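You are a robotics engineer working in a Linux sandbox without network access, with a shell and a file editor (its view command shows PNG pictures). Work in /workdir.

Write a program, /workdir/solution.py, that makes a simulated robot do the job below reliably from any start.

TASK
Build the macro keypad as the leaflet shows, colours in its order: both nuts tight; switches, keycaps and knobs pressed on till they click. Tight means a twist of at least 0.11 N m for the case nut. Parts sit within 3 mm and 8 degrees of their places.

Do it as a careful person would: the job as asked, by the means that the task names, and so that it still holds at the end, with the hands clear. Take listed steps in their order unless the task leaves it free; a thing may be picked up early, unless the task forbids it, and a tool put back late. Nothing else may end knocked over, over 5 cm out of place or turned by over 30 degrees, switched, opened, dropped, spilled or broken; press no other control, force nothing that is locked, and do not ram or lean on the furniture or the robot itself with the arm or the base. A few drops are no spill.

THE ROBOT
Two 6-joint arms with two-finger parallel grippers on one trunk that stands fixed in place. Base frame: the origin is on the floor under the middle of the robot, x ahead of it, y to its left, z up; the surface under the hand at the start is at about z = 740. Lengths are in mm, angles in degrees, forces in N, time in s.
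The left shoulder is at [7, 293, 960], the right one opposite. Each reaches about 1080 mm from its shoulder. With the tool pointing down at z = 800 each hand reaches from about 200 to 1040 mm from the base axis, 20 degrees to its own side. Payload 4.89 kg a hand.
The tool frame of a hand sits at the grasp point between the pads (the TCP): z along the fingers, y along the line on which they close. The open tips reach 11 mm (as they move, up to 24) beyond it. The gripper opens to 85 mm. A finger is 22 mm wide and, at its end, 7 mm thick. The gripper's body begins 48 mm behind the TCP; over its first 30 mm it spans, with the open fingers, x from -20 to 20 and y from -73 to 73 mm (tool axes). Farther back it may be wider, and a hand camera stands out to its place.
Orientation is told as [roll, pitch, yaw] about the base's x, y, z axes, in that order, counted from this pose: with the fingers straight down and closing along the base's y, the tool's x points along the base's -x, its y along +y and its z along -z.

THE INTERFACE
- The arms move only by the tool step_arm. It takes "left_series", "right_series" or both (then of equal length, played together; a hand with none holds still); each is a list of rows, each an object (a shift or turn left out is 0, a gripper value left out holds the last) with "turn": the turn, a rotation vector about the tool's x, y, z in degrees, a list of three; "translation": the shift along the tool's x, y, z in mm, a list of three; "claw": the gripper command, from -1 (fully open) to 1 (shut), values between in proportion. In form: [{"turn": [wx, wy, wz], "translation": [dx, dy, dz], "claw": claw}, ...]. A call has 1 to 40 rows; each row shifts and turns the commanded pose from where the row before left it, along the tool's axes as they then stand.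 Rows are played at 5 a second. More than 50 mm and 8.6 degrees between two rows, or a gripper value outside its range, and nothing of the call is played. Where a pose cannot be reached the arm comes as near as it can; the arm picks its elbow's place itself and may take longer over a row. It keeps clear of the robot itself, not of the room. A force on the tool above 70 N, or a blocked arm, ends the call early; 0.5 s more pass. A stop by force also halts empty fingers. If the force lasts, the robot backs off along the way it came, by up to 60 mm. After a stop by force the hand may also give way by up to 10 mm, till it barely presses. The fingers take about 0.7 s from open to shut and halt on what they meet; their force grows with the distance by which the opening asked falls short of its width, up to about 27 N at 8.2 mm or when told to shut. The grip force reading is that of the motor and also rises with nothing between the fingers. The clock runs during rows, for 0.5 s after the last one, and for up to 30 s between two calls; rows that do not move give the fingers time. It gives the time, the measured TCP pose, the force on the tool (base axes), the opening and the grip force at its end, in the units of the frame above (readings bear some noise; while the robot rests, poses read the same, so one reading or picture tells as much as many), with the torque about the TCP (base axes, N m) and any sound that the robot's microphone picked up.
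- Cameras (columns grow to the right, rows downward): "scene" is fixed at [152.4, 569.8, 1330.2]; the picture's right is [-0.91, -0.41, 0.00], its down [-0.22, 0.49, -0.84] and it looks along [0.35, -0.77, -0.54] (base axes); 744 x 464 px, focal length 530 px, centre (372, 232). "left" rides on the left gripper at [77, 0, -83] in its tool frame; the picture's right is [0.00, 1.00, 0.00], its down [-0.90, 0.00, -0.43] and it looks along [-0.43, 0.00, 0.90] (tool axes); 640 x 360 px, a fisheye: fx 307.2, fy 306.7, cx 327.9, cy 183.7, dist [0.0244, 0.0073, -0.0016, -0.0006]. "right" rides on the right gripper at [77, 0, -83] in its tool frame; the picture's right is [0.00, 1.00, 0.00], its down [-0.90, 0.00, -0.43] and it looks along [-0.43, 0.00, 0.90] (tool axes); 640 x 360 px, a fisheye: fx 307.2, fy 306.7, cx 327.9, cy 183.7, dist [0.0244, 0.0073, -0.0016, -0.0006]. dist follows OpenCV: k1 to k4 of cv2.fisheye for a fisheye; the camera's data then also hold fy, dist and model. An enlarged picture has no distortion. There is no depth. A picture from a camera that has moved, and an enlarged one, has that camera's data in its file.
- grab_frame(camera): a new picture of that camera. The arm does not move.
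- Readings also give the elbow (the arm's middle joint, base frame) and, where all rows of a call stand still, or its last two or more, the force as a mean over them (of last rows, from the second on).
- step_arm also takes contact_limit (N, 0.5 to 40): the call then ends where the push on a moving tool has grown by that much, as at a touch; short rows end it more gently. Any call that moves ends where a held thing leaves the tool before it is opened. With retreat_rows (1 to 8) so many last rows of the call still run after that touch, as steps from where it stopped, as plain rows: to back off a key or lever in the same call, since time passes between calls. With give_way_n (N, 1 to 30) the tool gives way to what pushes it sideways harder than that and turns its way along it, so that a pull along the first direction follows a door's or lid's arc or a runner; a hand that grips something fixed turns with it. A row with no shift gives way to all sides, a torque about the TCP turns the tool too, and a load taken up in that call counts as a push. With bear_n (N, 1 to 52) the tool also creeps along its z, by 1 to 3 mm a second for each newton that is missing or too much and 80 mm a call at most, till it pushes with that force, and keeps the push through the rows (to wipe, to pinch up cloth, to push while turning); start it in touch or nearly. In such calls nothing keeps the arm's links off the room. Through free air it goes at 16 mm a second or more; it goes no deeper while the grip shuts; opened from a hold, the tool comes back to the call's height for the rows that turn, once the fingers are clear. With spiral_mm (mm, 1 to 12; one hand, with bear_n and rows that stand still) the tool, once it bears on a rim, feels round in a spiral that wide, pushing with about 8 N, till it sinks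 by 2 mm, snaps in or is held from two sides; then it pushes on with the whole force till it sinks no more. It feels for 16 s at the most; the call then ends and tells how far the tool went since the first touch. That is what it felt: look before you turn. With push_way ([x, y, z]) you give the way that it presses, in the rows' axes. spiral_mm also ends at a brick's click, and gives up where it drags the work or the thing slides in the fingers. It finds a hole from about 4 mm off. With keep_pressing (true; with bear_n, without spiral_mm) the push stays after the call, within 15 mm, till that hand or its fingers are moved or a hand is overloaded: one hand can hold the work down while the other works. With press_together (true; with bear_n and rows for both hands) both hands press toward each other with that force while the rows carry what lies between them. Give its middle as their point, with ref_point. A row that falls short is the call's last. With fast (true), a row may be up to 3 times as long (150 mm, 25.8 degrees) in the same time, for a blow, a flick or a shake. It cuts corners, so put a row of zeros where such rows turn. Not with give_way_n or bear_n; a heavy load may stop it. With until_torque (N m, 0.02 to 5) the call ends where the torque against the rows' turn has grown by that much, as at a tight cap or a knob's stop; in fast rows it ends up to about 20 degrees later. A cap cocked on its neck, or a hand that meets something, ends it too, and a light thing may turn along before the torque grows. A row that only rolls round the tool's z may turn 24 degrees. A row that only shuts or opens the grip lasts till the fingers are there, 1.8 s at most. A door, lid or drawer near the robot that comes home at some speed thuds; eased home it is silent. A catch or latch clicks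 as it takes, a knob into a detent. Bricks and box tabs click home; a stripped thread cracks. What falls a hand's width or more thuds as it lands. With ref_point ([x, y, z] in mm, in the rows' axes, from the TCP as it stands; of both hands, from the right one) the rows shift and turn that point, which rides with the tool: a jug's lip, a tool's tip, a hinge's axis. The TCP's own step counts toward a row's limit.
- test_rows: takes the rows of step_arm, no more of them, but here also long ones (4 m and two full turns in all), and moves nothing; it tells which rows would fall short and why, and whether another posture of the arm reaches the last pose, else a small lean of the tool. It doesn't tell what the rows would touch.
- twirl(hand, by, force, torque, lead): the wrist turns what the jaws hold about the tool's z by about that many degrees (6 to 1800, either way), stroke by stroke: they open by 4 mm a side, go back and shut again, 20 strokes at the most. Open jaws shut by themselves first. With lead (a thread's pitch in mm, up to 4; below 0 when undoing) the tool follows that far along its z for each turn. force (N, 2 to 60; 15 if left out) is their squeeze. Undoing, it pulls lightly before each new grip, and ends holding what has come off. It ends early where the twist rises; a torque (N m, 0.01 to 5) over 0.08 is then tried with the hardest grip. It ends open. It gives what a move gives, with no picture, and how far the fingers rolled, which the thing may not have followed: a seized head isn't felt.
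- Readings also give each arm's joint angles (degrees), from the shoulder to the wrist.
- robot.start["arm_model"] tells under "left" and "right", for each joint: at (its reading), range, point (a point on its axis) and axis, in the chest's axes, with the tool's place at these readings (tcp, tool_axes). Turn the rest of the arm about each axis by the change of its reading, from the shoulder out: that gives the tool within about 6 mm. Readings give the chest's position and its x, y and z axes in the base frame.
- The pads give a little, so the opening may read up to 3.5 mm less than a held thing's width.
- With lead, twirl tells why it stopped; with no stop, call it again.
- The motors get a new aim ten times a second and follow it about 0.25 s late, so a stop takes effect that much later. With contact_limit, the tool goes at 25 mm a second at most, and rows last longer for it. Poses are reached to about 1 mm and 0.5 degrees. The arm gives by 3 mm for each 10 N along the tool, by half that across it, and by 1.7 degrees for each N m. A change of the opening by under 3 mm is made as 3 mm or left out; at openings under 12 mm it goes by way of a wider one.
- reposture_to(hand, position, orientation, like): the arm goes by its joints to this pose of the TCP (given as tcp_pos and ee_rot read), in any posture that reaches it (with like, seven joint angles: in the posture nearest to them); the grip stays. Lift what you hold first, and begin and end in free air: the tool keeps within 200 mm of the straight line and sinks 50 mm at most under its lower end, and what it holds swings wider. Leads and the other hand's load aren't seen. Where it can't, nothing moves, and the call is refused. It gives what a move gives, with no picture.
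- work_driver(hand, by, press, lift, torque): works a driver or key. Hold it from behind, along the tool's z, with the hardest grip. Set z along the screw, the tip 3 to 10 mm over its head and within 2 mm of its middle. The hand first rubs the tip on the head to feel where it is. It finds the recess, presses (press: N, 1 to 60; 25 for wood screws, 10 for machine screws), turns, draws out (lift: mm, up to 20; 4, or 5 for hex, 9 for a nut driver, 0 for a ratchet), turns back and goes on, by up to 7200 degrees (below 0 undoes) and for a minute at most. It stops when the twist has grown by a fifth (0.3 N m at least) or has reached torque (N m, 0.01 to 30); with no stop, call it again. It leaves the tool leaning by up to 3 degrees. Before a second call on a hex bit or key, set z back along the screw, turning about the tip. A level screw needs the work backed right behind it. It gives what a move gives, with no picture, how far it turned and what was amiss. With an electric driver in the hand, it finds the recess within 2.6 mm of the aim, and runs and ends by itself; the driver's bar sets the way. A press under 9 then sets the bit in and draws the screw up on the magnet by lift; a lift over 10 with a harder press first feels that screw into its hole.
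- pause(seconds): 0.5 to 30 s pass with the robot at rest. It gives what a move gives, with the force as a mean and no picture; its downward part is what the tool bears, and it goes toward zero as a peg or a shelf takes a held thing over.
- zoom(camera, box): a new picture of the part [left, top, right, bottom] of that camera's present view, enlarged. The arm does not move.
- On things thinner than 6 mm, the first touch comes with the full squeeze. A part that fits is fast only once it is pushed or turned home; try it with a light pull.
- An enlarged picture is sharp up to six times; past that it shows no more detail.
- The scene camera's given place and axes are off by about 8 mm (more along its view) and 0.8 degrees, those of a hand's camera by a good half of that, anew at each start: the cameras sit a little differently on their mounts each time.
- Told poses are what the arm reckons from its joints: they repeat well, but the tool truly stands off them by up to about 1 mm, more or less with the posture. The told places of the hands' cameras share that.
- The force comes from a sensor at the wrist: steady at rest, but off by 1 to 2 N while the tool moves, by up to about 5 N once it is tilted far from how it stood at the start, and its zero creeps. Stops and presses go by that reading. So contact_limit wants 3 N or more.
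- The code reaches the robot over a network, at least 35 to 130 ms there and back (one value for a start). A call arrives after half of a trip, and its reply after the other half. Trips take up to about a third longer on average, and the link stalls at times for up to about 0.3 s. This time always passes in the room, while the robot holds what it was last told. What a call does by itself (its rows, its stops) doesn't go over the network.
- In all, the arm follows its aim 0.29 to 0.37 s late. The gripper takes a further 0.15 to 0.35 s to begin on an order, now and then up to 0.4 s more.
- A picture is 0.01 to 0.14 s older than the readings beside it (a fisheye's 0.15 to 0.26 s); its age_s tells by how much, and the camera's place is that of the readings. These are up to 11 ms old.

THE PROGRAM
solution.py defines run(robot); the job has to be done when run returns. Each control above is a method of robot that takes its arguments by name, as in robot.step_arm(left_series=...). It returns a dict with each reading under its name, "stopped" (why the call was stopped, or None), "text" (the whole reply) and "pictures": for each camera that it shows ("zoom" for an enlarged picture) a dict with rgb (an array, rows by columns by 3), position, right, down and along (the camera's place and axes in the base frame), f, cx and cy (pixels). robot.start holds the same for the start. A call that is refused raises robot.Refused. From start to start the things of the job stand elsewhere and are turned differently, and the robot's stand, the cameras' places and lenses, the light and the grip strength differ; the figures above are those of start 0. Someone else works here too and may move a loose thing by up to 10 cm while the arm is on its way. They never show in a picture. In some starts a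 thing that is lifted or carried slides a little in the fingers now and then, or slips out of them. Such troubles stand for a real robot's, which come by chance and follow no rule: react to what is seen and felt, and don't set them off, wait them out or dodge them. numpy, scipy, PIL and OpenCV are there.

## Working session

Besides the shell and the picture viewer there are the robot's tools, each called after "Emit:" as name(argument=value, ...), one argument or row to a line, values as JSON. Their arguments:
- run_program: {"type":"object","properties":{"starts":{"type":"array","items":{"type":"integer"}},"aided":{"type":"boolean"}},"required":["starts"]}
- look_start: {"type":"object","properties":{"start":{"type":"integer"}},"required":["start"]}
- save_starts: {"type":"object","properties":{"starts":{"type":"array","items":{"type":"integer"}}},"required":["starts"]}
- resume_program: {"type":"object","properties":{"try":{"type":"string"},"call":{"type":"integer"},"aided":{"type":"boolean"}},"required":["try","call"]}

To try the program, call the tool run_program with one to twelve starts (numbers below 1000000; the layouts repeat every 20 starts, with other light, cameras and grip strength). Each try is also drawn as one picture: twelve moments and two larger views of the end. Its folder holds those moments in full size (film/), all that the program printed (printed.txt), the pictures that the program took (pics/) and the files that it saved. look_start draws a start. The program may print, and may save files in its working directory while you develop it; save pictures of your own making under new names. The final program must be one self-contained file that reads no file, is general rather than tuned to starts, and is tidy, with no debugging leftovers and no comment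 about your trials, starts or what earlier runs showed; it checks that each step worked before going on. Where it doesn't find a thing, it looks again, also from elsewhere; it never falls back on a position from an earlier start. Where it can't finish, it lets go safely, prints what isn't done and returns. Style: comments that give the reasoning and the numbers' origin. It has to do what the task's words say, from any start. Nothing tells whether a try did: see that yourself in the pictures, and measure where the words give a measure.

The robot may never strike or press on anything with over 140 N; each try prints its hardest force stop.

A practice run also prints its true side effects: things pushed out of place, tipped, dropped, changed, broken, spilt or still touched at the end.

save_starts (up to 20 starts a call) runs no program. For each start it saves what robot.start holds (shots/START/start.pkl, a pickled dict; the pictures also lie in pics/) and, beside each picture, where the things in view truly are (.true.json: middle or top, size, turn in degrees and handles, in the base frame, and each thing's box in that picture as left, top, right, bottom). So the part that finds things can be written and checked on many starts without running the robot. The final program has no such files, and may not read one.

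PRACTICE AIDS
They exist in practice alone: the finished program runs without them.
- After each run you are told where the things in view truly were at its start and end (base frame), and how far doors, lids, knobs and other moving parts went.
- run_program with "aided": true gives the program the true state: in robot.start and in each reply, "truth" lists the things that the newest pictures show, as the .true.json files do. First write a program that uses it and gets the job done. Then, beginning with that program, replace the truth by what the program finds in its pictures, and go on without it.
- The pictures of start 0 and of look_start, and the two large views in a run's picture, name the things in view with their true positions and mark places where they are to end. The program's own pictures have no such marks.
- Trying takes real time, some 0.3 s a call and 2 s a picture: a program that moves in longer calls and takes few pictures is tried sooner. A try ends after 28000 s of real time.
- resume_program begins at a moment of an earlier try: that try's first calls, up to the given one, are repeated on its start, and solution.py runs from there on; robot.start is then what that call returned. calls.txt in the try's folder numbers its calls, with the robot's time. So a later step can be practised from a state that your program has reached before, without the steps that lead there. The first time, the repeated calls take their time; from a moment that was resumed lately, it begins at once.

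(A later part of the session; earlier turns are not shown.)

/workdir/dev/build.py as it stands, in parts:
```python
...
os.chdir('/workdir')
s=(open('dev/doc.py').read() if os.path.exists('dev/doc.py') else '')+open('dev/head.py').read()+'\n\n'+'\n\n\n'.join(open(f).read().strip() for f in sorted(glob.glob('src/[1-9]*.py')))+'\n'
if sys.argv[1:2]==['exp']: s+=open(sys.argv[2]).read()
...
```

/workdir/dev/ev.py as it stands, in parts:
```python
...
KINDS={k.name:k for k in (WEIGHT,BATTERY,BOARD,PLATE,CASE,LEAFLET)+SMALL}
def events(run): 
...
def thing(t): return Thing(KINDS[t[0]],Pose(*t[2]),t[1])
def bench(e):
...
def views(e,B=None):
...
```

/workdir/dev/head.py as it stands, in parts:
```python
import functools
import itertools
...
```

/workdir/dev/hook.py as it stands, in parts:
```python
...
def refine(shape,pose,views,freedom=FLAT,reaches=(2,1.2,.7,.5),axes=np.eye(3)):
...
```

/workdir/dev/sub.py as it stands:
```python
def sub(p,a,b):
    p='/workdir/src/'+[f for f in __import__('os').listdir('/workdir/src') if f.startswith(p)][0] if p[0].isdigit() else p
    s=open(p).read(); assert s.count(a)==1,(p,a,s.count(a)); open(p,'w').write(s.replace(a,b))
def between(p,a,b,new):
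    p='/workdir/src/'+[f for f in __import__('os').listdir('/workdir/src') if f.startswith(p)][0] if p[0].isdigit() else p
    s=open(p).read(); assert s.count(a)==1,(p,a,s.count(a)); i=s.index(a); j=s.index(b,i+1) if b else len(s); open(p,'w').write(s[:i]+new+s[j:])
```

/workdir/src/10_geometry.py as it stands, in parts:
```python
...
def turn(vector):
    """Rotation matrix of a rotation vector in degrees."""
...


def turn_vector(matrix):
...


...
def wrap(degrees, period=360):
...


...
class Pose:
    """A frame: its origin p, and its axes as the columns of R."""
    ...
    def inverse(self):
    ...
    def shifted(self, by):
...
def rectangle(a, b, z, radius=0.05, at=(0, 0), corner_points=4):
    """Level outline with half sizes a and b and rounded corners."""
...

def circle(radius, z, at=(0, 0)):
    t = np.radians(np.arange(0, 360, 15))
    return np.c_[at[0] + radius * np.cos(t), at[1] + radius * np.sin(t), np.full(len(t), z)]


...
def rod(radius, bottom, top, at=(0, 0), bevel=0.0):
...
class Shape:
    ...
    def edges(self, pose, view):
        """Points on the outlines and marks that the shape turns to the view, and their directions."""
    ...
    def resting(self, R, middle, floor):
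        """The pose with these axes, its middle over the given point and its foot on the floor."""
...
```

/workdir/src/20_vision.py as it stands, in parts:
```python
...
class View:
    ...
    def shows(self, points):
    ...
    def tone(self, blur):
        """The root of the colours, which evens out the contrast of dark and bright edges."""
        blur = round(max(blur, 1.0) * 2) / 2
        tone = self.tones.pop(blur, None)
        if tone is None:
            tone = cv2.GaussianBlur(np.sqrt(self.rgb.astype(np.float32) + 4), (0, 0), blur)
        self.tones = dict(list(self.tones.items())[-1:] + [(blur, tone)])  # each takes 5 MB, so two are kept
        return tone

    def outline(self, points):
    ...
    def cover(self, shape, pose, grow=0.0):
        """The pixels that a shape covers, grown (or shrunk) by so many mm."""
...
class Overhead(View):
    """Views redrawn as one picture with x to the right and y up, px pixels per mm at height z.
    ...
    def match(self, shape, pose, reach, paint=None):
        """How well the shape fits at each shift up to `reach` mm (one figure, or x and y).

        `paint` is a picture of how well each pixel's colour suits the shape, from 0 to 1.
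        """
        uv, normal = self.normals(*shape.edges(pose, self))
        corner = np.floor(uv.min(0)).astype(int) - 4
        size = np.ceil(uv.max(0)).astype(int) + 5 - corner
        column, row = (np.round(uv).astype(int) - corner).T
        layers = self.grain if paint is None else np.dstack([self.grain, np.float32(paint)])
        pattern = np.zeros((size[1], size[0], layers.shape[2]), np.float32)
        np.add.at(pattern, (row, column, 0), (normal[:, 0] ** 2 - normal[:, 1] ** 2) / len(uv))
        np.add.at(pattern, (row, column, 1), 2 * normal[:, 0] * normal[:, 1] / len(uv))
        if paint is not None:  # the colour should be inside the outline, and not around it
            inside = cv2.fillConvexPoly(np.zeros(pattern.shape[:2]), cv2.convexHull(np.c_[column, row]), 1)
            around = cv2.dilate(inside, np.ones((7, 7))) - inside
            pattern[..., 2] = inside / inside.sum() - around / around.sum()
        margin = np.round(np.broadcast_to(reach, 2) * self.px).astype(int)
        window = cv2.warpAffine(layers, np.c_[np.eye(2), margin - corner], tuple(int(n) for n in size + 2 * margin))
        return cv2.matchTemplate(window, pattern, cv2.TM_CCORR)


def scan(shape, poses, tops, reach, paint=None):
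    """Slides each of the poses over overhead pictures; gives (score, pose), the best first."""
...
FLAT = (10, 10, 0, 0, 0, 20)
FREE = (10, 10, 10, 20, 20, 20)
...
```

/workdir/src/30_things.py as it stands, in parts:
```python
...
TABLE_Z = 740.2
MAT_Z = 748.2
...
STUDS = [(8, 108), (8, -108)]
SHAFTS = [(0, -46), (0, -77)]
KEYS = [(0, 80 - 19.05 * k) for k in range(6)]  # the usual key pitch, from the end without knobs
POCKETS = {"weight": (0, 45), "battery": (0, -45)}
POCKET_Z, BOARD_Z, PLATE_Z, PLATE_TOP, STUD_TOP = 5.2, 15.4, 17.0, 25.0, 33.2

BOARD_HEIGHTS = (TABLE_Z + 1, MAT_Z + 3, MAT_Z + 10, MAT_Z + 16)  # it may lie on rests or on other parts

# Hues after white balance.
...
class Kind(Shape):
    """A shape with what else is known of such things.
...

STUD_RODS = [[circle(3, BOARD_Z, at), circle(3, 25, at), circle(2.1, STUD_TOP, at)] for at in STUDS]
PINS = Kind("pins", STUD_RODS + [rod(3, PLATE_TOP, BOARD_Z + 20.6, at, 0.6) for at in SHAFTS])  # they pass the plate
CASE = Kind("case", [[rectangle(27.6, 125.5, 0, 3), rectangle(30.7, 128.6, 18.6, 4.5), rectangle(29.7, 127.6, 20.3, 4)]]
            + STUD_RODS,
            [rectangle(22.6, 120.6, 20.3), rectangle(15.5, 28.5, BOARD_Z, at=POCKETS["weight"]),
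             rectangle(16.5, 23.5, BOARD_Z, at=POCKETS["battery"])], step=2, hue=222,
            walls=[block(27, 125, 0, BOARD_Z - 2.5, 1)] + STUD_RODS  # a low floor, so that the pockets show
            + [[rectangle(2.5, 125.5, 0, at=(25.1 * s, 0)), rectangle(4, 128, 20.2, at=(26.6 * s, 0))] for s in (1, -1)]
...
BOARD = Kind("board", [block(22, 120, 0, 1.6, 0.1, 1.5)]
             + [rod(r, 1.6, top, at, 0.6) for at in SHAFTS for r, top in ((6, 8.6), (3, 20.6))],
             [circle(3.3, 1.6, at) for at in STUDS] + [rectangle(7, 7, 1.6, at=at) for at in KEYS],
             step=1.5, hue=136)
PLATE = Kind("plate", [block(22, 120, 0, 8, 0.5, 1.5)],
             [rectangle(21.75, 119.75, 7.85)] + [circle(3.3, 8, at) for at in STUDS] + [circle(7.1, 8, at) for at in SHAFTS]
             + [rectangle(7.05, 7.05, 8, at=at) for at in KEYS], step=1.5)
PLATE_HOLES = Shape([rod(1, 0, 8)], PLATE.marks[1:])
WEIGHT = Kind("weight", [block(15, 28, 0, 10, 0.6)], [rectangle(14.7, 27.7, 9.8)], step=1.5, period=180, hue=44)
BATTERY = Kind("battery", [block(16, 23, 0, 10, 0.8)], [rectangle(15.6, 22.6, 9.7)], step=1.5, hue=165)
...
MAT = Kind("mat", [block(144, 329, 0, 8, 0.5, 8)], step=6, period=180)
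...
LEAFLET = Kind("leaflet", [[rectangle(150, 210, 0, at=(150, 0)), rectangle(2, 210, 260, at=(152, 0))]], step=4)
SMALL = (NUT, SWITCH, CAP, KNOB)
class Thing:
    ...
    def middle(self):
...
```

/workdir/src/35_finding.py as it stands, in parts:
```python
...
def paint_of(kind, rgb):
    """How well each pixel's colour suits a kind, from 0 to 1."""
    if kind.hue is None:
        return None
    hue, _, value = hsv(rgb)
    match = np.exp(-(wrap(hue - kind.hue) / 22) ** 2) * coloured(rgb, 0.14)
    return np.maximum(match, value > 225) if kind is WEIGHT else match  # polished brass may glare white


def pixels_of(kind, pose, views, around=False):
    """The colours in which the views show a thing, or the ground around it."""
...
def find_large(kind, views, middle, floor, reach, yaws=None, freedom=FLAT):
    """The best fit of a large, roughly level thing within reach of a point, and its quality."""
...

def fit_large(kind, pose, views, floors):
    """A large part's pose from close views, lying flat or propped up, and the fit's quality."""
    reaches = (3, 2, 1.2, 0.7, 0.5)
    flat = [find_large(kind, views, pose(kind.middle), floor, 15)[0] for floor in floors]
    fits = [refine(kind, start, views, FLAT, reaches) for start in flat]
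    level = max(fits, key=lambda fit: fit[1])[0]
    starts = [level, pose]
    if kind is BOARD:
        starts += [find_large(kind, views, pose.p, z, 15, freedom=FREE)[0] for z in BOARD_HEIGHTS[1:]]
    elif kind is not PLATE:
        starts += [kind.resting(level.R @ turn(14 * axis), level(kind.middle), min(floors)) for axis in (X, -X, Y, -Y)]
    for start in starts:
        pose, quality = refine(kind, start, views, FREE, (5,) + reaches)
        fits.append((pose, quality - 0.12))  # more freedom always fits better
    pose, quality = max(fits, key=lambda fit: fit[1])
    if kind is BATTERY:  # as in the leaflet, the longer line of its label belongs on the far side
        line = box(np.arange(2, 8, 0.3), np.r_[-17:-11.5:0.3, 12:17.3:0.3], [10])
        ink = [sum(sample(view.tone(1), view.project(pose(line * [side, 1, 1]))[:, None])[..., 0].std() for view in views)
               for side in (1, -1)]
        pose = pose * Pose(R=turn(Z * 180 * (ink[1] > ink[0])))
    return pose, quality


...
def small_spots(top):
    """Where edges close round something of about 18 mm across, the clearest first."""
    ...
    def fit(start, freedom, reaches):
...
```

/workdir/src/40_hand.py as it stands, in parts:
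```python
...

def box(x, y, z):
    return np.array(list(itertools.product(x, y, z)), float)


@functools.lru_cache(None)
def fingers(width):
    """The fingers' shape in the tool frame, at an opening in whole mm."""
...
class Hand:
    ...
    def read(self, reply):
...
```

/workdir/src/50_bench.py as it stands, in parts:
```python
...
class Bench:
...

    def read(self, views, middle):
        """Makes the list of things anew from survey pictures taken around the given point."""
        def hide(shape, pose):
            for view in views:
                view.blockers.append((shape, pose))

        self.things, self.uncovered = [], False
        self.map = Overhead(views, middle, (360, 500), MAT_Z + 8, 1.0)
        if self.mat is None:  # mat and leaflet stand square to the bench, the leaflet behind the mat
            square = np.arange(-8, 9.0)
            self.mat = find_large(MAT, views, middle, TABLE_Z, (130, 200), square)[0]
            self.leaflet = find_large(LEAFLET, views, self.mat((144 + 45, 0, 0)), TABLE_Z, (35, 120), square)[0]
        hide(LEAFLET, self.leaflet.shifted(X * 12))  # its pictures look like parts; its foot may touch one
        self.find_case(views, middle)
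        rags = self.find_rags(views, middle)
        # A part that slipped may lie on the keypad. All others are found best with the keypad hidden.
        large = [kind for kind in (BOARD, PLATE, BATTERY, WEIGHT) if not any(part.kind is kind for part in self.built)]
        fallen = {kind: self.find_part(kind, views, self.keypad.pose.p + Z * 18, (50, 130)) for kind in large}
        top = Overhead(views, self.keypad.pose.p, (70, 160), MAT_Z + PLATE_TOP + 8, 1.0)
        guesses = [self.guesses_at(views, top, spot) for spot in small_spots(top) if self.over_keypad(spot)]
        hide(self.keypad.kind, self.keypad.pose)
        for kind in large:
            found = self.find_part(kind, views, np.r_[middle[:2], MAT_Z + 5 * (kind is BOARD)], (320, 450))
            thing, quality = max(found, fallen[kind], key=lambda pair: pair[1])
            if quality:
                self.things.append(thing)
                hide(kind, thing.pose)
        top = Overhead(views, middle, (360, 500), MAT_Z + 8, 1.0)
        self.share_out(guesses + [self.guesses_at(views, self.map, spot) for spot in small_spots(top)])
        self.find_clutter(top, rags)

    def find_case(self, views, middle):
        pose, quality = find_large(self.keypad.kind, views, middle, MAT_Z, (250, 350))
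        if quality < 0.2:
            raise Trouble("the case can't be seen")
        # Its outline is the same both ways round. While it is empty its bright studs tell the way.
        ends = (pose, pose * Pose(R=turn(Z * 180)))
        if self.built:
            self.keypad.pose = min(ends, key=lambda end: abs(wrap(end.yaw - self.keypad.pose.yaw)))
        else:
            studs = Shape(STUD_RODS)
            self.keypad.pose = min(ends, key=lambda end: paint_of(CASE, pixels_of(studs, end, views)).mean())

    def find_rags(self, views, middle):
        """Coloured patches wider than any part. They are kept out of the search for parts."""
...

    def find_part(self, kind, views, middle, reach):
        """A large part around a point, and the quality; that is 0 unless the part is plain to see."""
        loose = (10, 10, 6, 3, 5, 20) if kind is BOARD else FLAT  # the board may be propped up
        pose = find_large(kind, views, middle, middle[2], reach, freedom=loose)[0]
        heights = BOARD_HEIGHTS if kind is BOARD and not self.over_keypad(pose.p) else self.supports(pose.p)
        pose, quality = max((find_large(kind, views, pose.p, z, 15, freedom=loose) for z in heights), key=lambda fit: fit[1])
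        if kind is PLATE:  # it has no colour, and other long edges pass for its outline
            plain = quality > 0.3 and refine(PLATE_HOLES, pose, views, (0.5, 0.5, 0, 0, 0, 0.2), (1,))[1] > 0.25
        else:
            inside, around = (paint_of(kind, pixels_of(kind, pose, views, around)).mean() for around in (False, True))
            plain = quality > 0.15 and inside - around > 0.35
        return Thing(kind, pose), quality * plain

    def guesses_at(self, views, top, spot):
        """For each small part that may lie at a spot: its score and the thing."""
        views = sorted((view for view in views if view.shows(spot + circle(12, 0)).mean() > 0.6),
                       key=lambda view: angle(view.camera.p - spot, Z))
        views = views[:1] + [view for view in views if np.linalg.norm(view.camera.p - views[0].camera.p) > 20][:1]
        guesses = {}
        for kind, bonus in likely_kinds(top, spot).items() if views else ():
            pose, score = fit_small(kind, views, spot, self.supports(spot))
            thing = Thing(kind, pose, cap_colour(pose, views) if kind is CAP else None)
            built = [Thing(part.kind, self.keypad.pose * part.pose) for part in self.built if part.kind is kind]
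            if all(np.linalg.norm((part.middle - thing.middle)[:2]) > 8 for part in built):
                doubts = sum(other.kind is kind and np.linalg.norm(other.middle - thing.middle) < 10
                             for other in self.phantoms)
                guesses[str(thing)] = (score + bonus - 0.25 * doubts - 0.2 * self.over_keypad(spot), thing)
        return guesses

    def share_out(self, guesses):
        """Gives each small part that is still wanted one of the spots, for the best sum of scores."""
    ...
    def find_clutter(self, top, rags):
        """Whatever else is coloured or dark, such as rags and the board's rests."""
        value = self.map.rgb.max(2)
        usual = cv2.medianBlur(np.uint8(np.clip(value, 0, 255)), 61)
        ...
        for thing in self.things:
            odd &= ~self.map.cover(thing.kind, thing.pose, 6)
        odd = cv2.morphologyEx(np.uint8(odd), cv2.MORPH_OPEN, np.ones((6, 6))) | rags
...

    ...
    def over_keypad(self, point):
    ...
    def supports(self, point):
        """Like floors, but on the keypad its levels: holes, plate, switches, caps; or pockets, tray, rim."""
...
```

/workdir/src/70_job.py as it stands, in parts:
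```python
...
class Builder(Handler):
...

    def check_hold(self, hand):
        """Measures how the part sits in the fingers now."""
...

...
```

View /tmp/m.png

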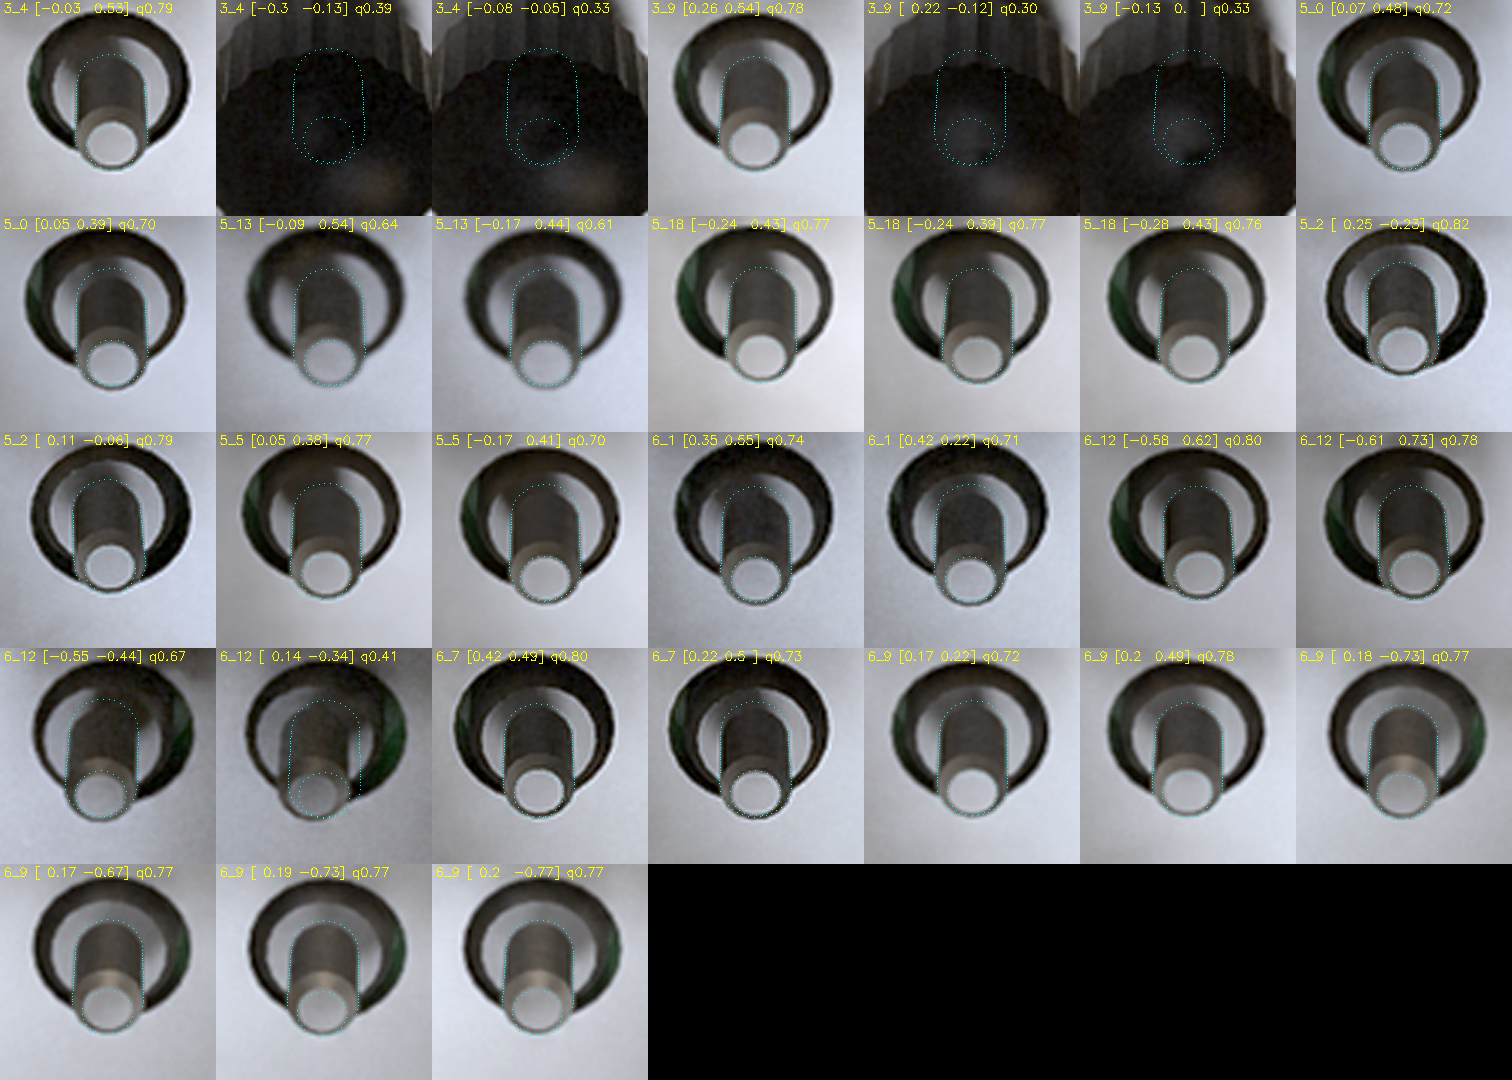

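```bash
cd /workdir; export OMP_NUM_THREADS=1 OPENBLAS_NUM_THREADS=1; cat > /tmp/a.py <<'E'
exec(open('/workdir/dev/ev.py').read())
import collections
R=collections.defaultdict(list)
for f in sorted(glob.glob('runs/02[56]_start*/events.pkl')):
  run=f.split('/')[1]
  for e in events(run):
    if e['tag']=='check_hold':
        k=KINDS[e['kind']]; V=views(e); st=Pose(*e['start']); ax=e['axes']
        p,q=refine(k,st,V,(3,.5,0,1,3,1) if k in SMALL else (3,1,0,3,5,3),e['reaches'],ax)
        p2,q2=refine(k,st,V,(3,.5,3,1,3,1) if k in SMALL else (3,1,3,3,5,3),e['reaches'],ax)
        R[k.name].append((run[2:].replace('start','')+f"c{e['views'][-1]['id']}",np.r_[(p(k.middle)-st(k.middle))@ax,turn_vector(p.R@st.R.T)@ax,q,(p2(k.middle)-st(k.middle))@ax,q2]))
for k,L in R.items():
    A=np.array([a for _,a in L]); m=np.median(A,0); print(k,len(L),'med',m,'\n    sd',1.48*np.median(abs(A-m),0))
    for n,a in L:
        if abs(a[0]-m[0])>.7 or abs(a[3:6]-m[3:6]).max()>2: print('     ',n,a)
E
python /tmp/a.py
```

```text
weight 13 med [-0.02 -0.02  0.   -0.2   0.12  0.01  0.8  -0.5   0.03  1.04  0.87] 
    sd [0.32 0.51 0.   0.28 0.39 0.27 0.02 0.37 0.15 0.63 0.01]
      5_7c84 [-0.37 -0.12 -0.   -1.02 -3.5   0.13  0.86 -0.25 -0.14 -0.16  0.87]
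      6_1c82 [ 1.43  1.1   0.   -0.21  3.25 -0.19  0.8  -0.47  0.06  2.28  0.82]
      6_16c93 [-0.28 -0.02 -0.   -0.09 -2.38 -0.2   0.81  0.41  0.14 -0.82  0.88]
      6_4c47 [ 1.87 -1.02  0.    0.38  1.38  0.34  0.7  -0.33 -0.13  2.51  0.87]
battery 13 med [-0.   -0.01  0.   -0.01 -0.64 -0.01  0.84  0.13 -0.01 -0.08  0.84] 
    sd [0.19 0.05 0.   0.28 0.41 0.24 0.03 0.33 0.04 0.33 0.03]
      6_4c106 [ 1.15 -0.24  0.    2.33 -2.08  1.15  0.69  0.47 -0.04  0.94  0.7 ]
board 13 med [-0.12 -0.15  0.    0.03  1.15  0.06  0.65 -0.16 -0.18  0.24  0.69] 
    sd [0.76 0.25 0.   0.09 1.07 0.15 0.04 0.7  0.04 0.32 0.02]
      6_1c123 [-0.97  0.25  0.    0.1   1.4   0.1   0.64 -1.1   0.16  0.24  0.65]
      6_12c106 [ 1.38  0.05 -0.    0.77  4.44  1.91  0.61  1.68 -0.2  -0.61  0.69]
      6_9c205 [-0.93 -0.32  0.   -0.03  1.48  0.18  0.65 -1.14 -0.2   0.46  0.69]
plate 13 med [ 0.03  0.03 -0.   -0.28 -0.19 -0.    0.75  0.02 -0.01  0.04  0.76] 
    sd [0.11 0.06 0.   0.31 0.26 0.22 0.02 0.19 0.06 0.24 0.01]
nut 22 med [ 0.2  -0.01  0.    0.01  0.28 -0.01  0.83 -0.01 -0.03  0.3   0.85] 
    sd [0.33 0.04 0.   0.06 0.27 0.02 0.02 0.17 0.01 0.28 0.01]
      5_18c203 [-0.68 -0.07 -0.   -0.03  0.76 -0.02  0.82  0.06 -0.04 -0.96  0.86]
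      6_12c166 [-0.68  0.02 -0.    0.01  0.86 -0.01  0.78  0.22 -0.03 -1.2   0.84]
switch 59 med [-0.27 -0.01 -0.    0.08 -0.71 -0.04  0.86 -0.17 -0.01 -0.09  0.86] 
    sd [0.27 0.03 0.   0.24 0.25 0.14 0.02 0.24 0.03 0.35 0.01]
cap 54 med [ 0.13 -0.    0.    0.01  0.77 -0.01  0.85  0.05 -0.    0.17  0.86] 
    sd [0.26 0.04 0.   0.07 0.21 0.08 0.02 0.34 0.04 0.31 0.02]
knob 25 med [-0.1   0.02 -0.   -0.05 -0.75 -0.    0.81  0.04  0.01 -0.09  0.84] 
    sd [0.49 0.03 0.   0.11 0.24 0.03 0.06 0.4  0.04 0.64 0.02]
      5_18c483 [ 1.16  0.04  0.   -0.03 -1.59 -0.04  0.67 -0.35  0.08  2.31  0.86]
      6_1c483 [ 1.52  0.09  0.    0.13 -0.87  0.02  0.78  0.67  0.04  1.31  0.84]
      6_9c561 [-1.82 -0.09 -0.   -0.09 -0.62 -0.06  0.63  0.32 -0.03 -2.45  0.85]
      6_9c660 [ 0.23 -0.09  0.   -0.12  1.41  0.01  0.74 -0.72 -0.03  1.29  0.82]
      6_9c736 [-2.12 -0.12 -0.    0.09  0.21 -0.06  0.6  -0.23 -0.04 -2.33  0.84]
      6_9c830 [-2.38 -0.06 -0.    0.01 -0.85 -0.03  0.7  -0.36 -0.02 -2.25  0.84]
      6_9c924 [-2.16  0.04 -0.   -0.12 -0.8  -0.04  0.69  0.07 -0.03 -2.56  0.84]
```

```bash
cd /workdir; export OMP_NUM_THREADS=1 OPENBLAS_NUM_THREADS=1; python - <<'E'
exec(open('dev/sub.py').read())
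# things
sub('30','''POCKET_Z, BOARD_Z, PLATE_Z, PLATE_TOP, STUD_TOP = 5.2, 15.4, 17.0, 25.0, 33.2

BOARD_HEIGHTS = (TABLE_Z + 1, MAT_Z + 3, MAT_Z + 10, MAT_Z + 16)  # it may lie on rests or on other parts
''','''POCKET_Z, BOARD_Z, PLATE_Z, RIM_Z, PLATE_TOP, STUD_TOP, SHAFT_TOP = 5.2, 15.4, 17.0, 20.3, 25.0, 33.2, 36.4
''')
sub('30','''STUD_RODS = [[circle(3, BOARD_Z, at), circle(3, 25, at), circle(2.1, STUD_TOP, at)] for at in STUDS]
PINS = Kind("pins", STUD_RODS + [rod(3, PLATE_TOP, BOARD_Z + 20.6, at, 0.6) for at in SHAFTS])  # they pass the plate
''','''def pin(bottom, top, at=(0, 0)):
    """A stud or a shaft: 6 mm thick, with a chamfer."""
    return [circle(3, bottom, at), circle(3, top - 2, at), circle(2.1, top, at)]


STUD_RODS = [pin(BOARD_Z, STUD_TOP, at) for at in STUDS]
PINS = Kind("pins", STUD_RODS + [pin(PLATE_TOP, SHAFT_TOP, at) for at in SHAFTS])  # all that passes the plate
SHAFT = Kind("shaft", [pin(PLATE_TOP - 1, SHAFT_TOP)], [circle(2.1, SHAFT_TOP)], step=0.5)
''')
sub('30','''             + [rectangle(7.05, 7.05, 8, at=at) for at in KEYS], step=1.5)
PLATE_HOLES''','''             + [rectangle(7.05, 7.05, 8, at=at) for at in KEYS], step=1.5,
             walls=[[box((7.05 * s, 22 * s), (-120, 120), (0, 8))] for s in (1, -1)]  # the last two key holes are open
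             + [[box((-8, 8), ends, (0, 8))] for ends in ((-120, -22.3), (-8.2, -3.25), (10.85, 120))])
PLATE_HOLES''')
sub('40','''def box(x, y, z):
    return np.array(list(itertools.product(x, y, z)), float)


''','')
sub('10','''def circle(radius''','''def box(x, y, z):
    """All points with these coordinates."""
    return np.array(list(itertools.product(x, y, z)), float)


def circle(radius''')
# finding
between('35','def fit_large(','    if kind is BATTERY:','''def propped_poses(kind, level):
    """Poses over a level one, for a large part that lies on something or leans on it."""
    slants = range(-42, 43, 14)
    if kind.radius > 100:  # with one end on a shaft, it rises by 8 degrees
        turns = itertools.product((0, 180), slants, (0, -4, 4))
    else:
        turns = [(0, slant, 0) for slant in slants] + [(0, 0, slant) for slant in slants if slant]
    for end, roll, pitch in turns:
        R = level.R @ turn(Z * end) @ turn(Y * roll) @ turn(X * pitch)
        for foot in range(0, 41, 8):
            yield kind.resting(R, level(kind.middle), TABLE_Z + foot)


def looks_right(kind, pose, views):
    """Whether a large part's colours are met. Board and plate have nearly the same edges."""
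    if kind is PLATE:  # it is grey, but for the sixth of it that is holes
        inside = pixels_of(kind, pose, views)
        return ((paint_of(BOARD, inside) + paint_of(CASE, inside)).mean() < 0.2
                and refine(PLATE_HOLES, pose, views, (0.5, 0.5, 0, 0, 0, 0.2), (1,))[1] > 0.25)
    inside, around = (paint_of(kind, pixels_of(kind, pose, views, around)).mean() for around in (False, True))
    return inside - around > 0.3


def fit_large(kind, pose, views, floors):
    """How a large part lies near a pose, flat or propped up, and the quality (0 if it isn't that part)."""
    views = [view for view in views if view.shows(kind.edges(pose, view)[0]).mean() > 0.15]
    if not views:
        return pose, 0.0
    reaches = (3, 2, 1.2, 0.7, 0.5)
    fits = [refine(kind, find_large(kind, views, pose(kind.middle), floor, 15)[0], views, FLAT, reaches)
            for floor in floors]
    level = Pose(pose(kind.middle) - kind.middle, turn(Z * pose.yaw))
    tops = [Overhead([view], pose.p, kind.radius + 15, pose(kind.middle)[2], 0.7) for view in views]
    for start in [pose] + [start for _, start in scan(kind, propped_poses(kind, level), tops, 12)[:4]]:
        propped, quality = refine(kind, start, views, FREE, (5,) + reaches)
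        fits.append((propped, quality - 0.08))  # more freedom always fits better
    fits.sort(key=lambda fit: -fit[1])
    pose, quality = next((fit for fit in fits if looks_right(kind, fit[0], views)), (pose, 0.0))
''')
between('50','    def find_part(','    def guesses_at(','''    def find_part(self, kind, views, middle, reach):
        """A large part around a point, and the quality; that is 0 unless the part is plain to see."""
        rough = find_large(kind, views, middle, middle[2], reach)[0]
        pose, quality = fit_large(kind, rough, views, self.supports(rough.p))
        return Thing(kind, pose), quality * (quality > 0.15)

''')
E
grep -n "BOARD_HEIGHTS\|20\.3\|20\.6" src/*.py
cat > /tmp/b.py <<'E'
exec(open('/workdir/dev/ev.py').read())
T=[]
for f in sorted(glob.glob('runs/02[56]_start*/events.pkl')):
  run=f.split('/')[1]
  for e in events(run):
    if e['tag']=='fit_large':
        V=views(e); t=time.time(); k=KINDS[e['kind']]; pose,s=fit_large(k,Pose(*e['start']),V,e['floors'])
        old=Pose(*e['result']); d=old.inverse()*pose
        if np.linalg.norm(d.p)>.5 or d.tilt>1 or abs(wrap(d.yaw*(2 if k is WEIGHT else 1)))>1 or s<.45: print(run,k.name,e['views'][-1]['id'],'old',old,round(e['quality'],2),'new',pose,round(s,2),round(time.time()-t,1))
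E
time python /tmp/b.py
```

```text
src/30_things.py:14:POCKET_Z, BOARD_Z, PLATE_Z, RIM_Z, PLATE_TOP, STUD_TOP, SHAFT_TOP = 5.2, 15.4, 17.0, 20.3, 25.0, 33.2, 36.4
src/30_things.py:40:CASE = Kind("case", [[rectangle(27.6, 125.5, 0, 3), rectangle(30.7, 128.6, 18.6, 4.5), rectangle(29.7, 127.6, 20.3, 4)]]
src/30_things.py:42:            [rectangle(22.6, 120.6, 20.3), rectangle(15.5, 28.5, BOARD_Z, at=POCKETS["weight"]),
src/30_things.py:48:             + [rod(r, 1.6, top, at, 0.6) for at in SHAFTS for r, top in ((6, 8.6), (3, 20.6))],
src/50_bench.py:141:        return [MAT_Z + z for z in ((PLATE_Z + 1, PLATE_TOP, 32, 43.5) if plate else (POCKET_Z, BOARD_Z, PLATE_Z, 20.3))]
025_start0 board 44 old [643.1 -76.2 759.3] y172.6 t1.1 0.49 new [643.2 -75.6 758.3] y172.6 t1.4 0.54 4.6
025_start0 weight 77 old [665.3  50.3 748.2] y90.2 t0.0 0.69 new [665.5  49.6 746.6] y90.8 t0.5 0.7 0.7
025_start12 weight 53 old [720.1 132.7 748.2] y89.3 t0.0 0.67 new [720.2 131.8 746.4] y89.8 t0.6 0.7 0.7
025_start2 board 77 old [ 631.2 -109.8  759.4] y1.8 t1.6 0.49 new [ 631.1 -110.3  758.4] y2.0 t1.2 0.56 4.4
025_start5 board 44 old [735.2 163.7 757.6] y6.9 t2.6 0.45 new [734.9 163.7 757.5] y7.0 t1.0 0.53 4.6
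025_start5 board 113 old [470.9  -6.5 740.2] y0.3 t0.0 0.57 new [470.9  -7.6 740. ] y0.4 t1.7 0.61 4.5
025_start7 weight 77 old [768.6  60.7 746.8] y18.4 t2.9 0.63 new [768.7  60.8 746.7] y18.7 t0.7 0.66 0.6
025_start7 board 115 old [504.   24.  740.2] y-0.2 t0.0 0.6 new [503.7  23.3 739.7] y0.1 t1.0 0.63 4.0
026_start12 weight 59 old [718.9 133.2 748.2] y90.3 t0.0 0.69 new [719.2 132.6 746.6] y90.3 t0.5 0.71 0.6
026_start12 battery 76 old [785.  239.2 748.2] y-127.0 t0.0 0.65 new [785.4 239.8 746.6] y-127.8 t1.9 0.65 0.6
026_start16 board 53 old [800.2  66.2 758.1] y0.3 t0.2 0.51 new [800.5  65.6 757.4] y0.3 t0.3 0.55 4.4
026_start16 plate 173 old [ 879.  -146.4  748.2] y0.1 t0.0 0.61 new [ 878.7 -145.3  745.5] y0.1 t1.0 0.61 4.7
026_start16 plate 209 old [ 706.1 -148.9  765.2] y0.0 t0.0 0.43 new [ 708.6 -147.6  763.6] y-0.2 t0.0 0.0 5.8
026_start16 plate 235 old [ 707.9 -145.3  763.6] y0.1 t0.0 0.54 new [ 710.2 -146.7  753.4] y-0.1 t0.0 0.0 6.6
026_start7 weight 77 old [768.   60.6 748.2] y18.8 t0.0 0.63 new [768.7  61.  746.6] y18.9 t0.1 0.64 0.7
026_start9 weight 39 old [ 734.9 -118.9  748.2] y23.4 t0.0 0.69 new [ 735.4 -118.8  747. ] y23.4 t0.5 0.7 0.7
026_start9 weight 123 old [ 734.8 -118.6  748.2] y23.5 t0.0 0.68 new [ 735.7 -118.4  746.6] y23.4 t0.7 0.71 0.7
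real	3m21.387s
user	3m18.401s
sys	0m0.570s
```

```bash
cd /workdir; export OMP_NUM_THREADS=1 OPENBLAS_NUM_THREADS=1; cat dev/head.py; python - <<'E'
exec(open('dev/sub.py').read())
sub('30','rectangle(29.7, 127.6, 20.3, 4)','rectangle(29.7, 127.6, RIM_Z, 4)')
sub('30','[rectangle(22.6, 120.6, 20.3)','[rectangle(22.6, 120.6, RIM_Z)')
sub('50','PLATE_Z, 20.3))','PLATE_Z, RIM_Z))')
sub('35','''        fits.append((propped, quality - 0.08))  # more freedom always fits better
''','''        if propped.tilt > 3 or np.abs(propped.p[2] - floors).min() > 3:  # else it lies flat, within what views can tell
            fits.append((propped, quality - 0.1))  # more freedom always fits better
''')
sub('35','''    """How well each pixel's colour suits a kind, from 0 to 1."""
    if kind.hue is None:
''','''    """How well each pixel's colour suits a kind, from 0 to 1."""
    if kind is PLATE:  # it mirrors any shade of grey, but has nearly the same edges as the green board in the blue case
        return 1 - paint_of(BOARD, rgb) - paint_of(CASE, rgb)
    if kind.hue is None:
''')
sub('35','''    """Whether a large part's colours are met. Board and plate have nearly the same edges."""
    if kind is PLATE:  # it is grey, but for the sixth of it that is holes
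        inside = pixels_of(kind, pose, views)
        return ((paint_of(BOARD, inside) + paint_of(CASE, inside)).mean() < 0.2
                and refine(PLATE_HOLES, pose, views, (0.5, 0.5, 0, 0, 0, 0.2), (1,))[1] > 0.25)
    inside, around = (paint_of(kind, pixels_of(kind, pose, views, around)).mean() for around in (False, True))
''','''    """Whether a large part shows its colour, for other things' edges may pass for its outline."""
    inside, around = (paint_of(kind, pixels_of(kind, pose, views, around)).mean() for around in (False, True))
    if kind is PLATE:  # a sixth of it is holes
        return inside > 0.8 and refine(PLATE_HOLES, pose, views, (0.5, 0.5, 0, 0, 0, 0.2), (1,))[1] > 0.25
''')
sub('20','''        if paint is not None:  # the colour should be inside the outline, and not around it
''','''        if paint is not None:  # the colour should be inside the outline, and a true hue not around it
''')
sub('20','''inside / inside.sum() - around / around.sum()''','''inside / inside.sum() - around / around.sum() * (shape.hue is not None)''')
sub('20','''        self.tones = dict(list(self.tones.items())[-1:] + [(blur, tone)])  # each takes 5 MB, so two are kept
        return tone
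''','''        if len(self.tones) > 1:  # each takes 5 MB, so only the last two are kept
            del self.tones[next(iter(self.tones))]
        self.tones[blur] = tone
        return tone

    def behind(self, shape, pose):
        """The same view with one more thing that blocks it."""
        view = copy.copy(self)
        view.blockers = self.blockers + [(shape, pose)]
        return view
''')
sub('dev/head.py','import functools','import copy\nimport functools')
between('50','    def read(self, views, middle):','    def find_case(','''    def read(self, views, middle):
        """Makes the list of things anew from survey pictures around a point; the last two are of the keypad."""
        def hide(shape, pose):
            for view in views + whole:
                view.blockers.append((shape, pose))

        self.things, self.uncovered, whole = [], False, []
        self.map = Overhead(views, middle, (360, 500), MAT_Z + 8, 1.0)
        if self.mat is None:  # mat and leaflet stand square to the bench, the leaflet behind the mat
            square = np.arange(-8, 9.0)
            self.mat = find_large(MAT, views, middle, TABLE_Z, (130, 200), square)[0]
            self.leaflet = find_large(LEAFLET, views, self.mat((144 + 45, 0, 0)), TABLE_Z, (35, 120), square)[0]
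        hide(LEAFLET, self.leaflet.shifted(X * 12))  # its pictures look like parts; its foot may touch one
        self.find_case(views, middle)
        rags = self.find_rags(views, middle)
        # Parts are found best with the keypad hidden, but one that has slipped may lie on it.
        whole, views = views, [view.behind(self.keypad.kind, self.keypad.pose) for view in views]
        for kind in (BOARD, PLATE, BATTERY, WEIGHT):
            if not any(part.kind is kind for part in self.built):
                found = self.find_part(kind, views, views, np.r_[middle[:2], MAT_Z + 5 * (kind is BOARD)], (320, 450))
                if found[1] < 0.5:
                    fallen = self.find_part(kind, whole[-2:], whole, self.keypad.pose.p + Z * 14, (70, 130))
                    found = max(found, fallen, key=lambda pair: pair[1])
                if found[1] > 0.15:
                    self.things.append(found[0])
                    hide(kind, found[0].pose)
        top = Overhead(whole[-2:], self.keypad.pose.p, (70, 160), MAT_Z + PLATE_TOP + 8, 1.0)
        guesses = [self.guesses_at(whole, top, spot) for spot in small_spots(top) if self.over_keypad(spot)]
        top = Overhead(views, middle, (360, 500), MAT_Z + 8, 1.0)
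        self.share_out(guesses + [self.guesses_at(views, self.map, spot) for spot in small_spots(top)])
        self.find_clutter(top, rags)

''')
between('50','    def find_part(','    def guesses_at(','''    def find_part(self, kind, first_views, views, middle, reach):
        """A large part around a point, and the quality. Some of the views serve for the first guess."""
        rough = find_large(kind, first_views, middle, middle[2], reach)[0]
        pose, quality = fit_large(kind, rough, views, self.supports(rough.p))
        return Thing(kind, pose), quality

''')
sub('50','self.map.cover(thing.kind, thing.pose, 6)','self.map.cover(thing.kind, thing.pose, 3 if thing.kind in (WEIGHT, BATTERY) else 6)')
E
cat > /tmp/t7.py <<'E'
exec(open('/workdir/dev/ev.py').read())
import collections
for a in sys.argv[1:]:
  run,_,ids=a.partition(':'); run=run.replace('_','_start') if 'start' not in run else run
  for e in events(run):
    if e['tag']!='survey' or (ids and str(e['views'][-1]['id']) not in ids.split(',')): continue
    V=views(e); B=bench(e); t=time.time(); L=[]
    fp=B.find_part
    def f(kind,fv,vs,*a):
        if len(V)==12: fv=vs
        t=time.time(); r=fp(kind,fv,vs,*a); L.append(f'{kind.name[:3]} {r[1]:.2f} {r[0].pose} {time.time()-t:.0f}s'); return r
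    B.find_part=f
    B.read(V,e['middle']); n=20-len(B.built)
    print(run[2:],e['views'][-1]['id'],'built',len(B.built),'found',len(B.things),'/',n,'strays',[str(t_) for t_ in B.things if B.over_keypad(t_.middle)],B.keypad.pose,round(time.time()-t),'\n   '+' | '.join(L),flush=True)
E
python /tmp/t7.py 026_4:32,189,207,225 > /tmp/o1 & python /tmp/t7.py 026_16:32,202,228 026_9:32 > /tmp/o2; wait; cat /tmp/o1 /tmp/o2
```

```text
import functools
import itertools
from typing import NamedTuple

import cv2
import numpy as np
from scipy.optimize import least_squares, linear_sum_assignment
from scipy.spatial import ConvexHull
from scipy.spatial.transform import Rotation
6_start4 32 built 0 found 19 / 20 strays [] [608.8  52.9 748.2] y-0.1 t0.0 32 
   boa 0.52 [755.6  70.3 755.8] y8.3 t13.3 5s | pla 0.00 [822.7  54.1 748.2] y179.9 t0.0 5s | pla 0.00 [546.4  53.7 762.2] y179.9 t0.0 4s | bat 0.68 [782.8 348.8 748.2] y150.8 t0.0 2s | wei 0.58 [655.5 228.3 748.2] y158.1 t0.0 2s
6_start4 189 built 3 found 17 / 17 strays ['plate'] [608.7  52.8 748.2] y-0.1 t0.0 22 
   pla 0.00 [539.   57.3 748.2] y179.9 t0.0 5s | pla 0.49 [635.   53.2 771.7] y0.3 t30.4 6s
6_start4 207 built 3 found 17 / 17 strays [] [602.4  53.4 748.2] y-0.7 t0.0 21 
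   pla 0.00 [541.3  49.2 748.2] y-0.0 t0.0 6s | pla 0.55 [635.6  53.5 770.7] y0.5 t30.2 4s
6_start4 225 built 3 found 17 / 17 strays ['plate'] [608.5  52.4 748.2] y-0.0 t0.0 22 
   pla 0.00 [540.3  48.3 748.2] y-180.0 t0.0 6s | pla 0.54 [635.2  53.2 771.1] y0.7 t29.9 6s
6_start16 32 built 0 found 19 / 20 strays [] [ 708.9 -146.2  748.2] y0.1 t0.0 34 
   boa 0.55 [802.3  65.1 757.7] y0.6 t2.4 5s | pla 0.49 [ 880.4 -146.3  748.2] y0.1 t0.0 5s | pla 0.00 [ 644.4 -155.2  762.2] y180.0 t0.0 4s | bat 0.23 [652.3 237.4 740.2] y131.1 t0.0 2s | bat 0.00 [ 708.5 -194.4  762.2] y0.1 t0.0 1s | wei 0.00 [ 920.7 -314.4  748.2] y178.9 t0.0 2s | wei 0.00 [704.  -33.2 762.2] y86.6 t0.0 1s
6_start16 202 built 3 found 17 / 17 strays [] [ 708.8 -146.3  748.2] y-0.1 t0.0 22 
   pla 0.00 [ 639.8 -190.   748.2] y179.4 t0.0 6s | pla 0.38 [ 755.8 -146.5  760.8] y-2.4 t26.1 5s
6_start16 228 built 3 found 17 / 17 strays [] [ 708.7 -146.5  748.2] y0.2 t0.0 22 
   pla 0.00 [ 641.7 -162.4  748.2] y-180.0 t0.0 6s | pla 0.55 [ 755.9 -146.3  760.9] y-2.4 t26.2 4s
6_start9 32 built 0 found 20 / 20 strays [] [ 658.1 -146.9  748.2] y0.1 t0.0 39 
   boa 0.48 [792.9  15.6 758. ] y167.3 t0.8 6s | boa 0.00 [ 651.1 -139.5  762.2] y0.5 t0.0 6s | pla 0.44 [ 829.2 -147.4  748.2] y0.1 t0.0 5s | pla 0.00 [ 594.3 -152.7  762.2] y-179.8 t0.0 5s | bat 0.65 [845.6 102.5 748.2] y161.6 t0.0 2s | wei 0.51 [ 736.  -119.2  748.2] y23.7 t0.0 2s
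```

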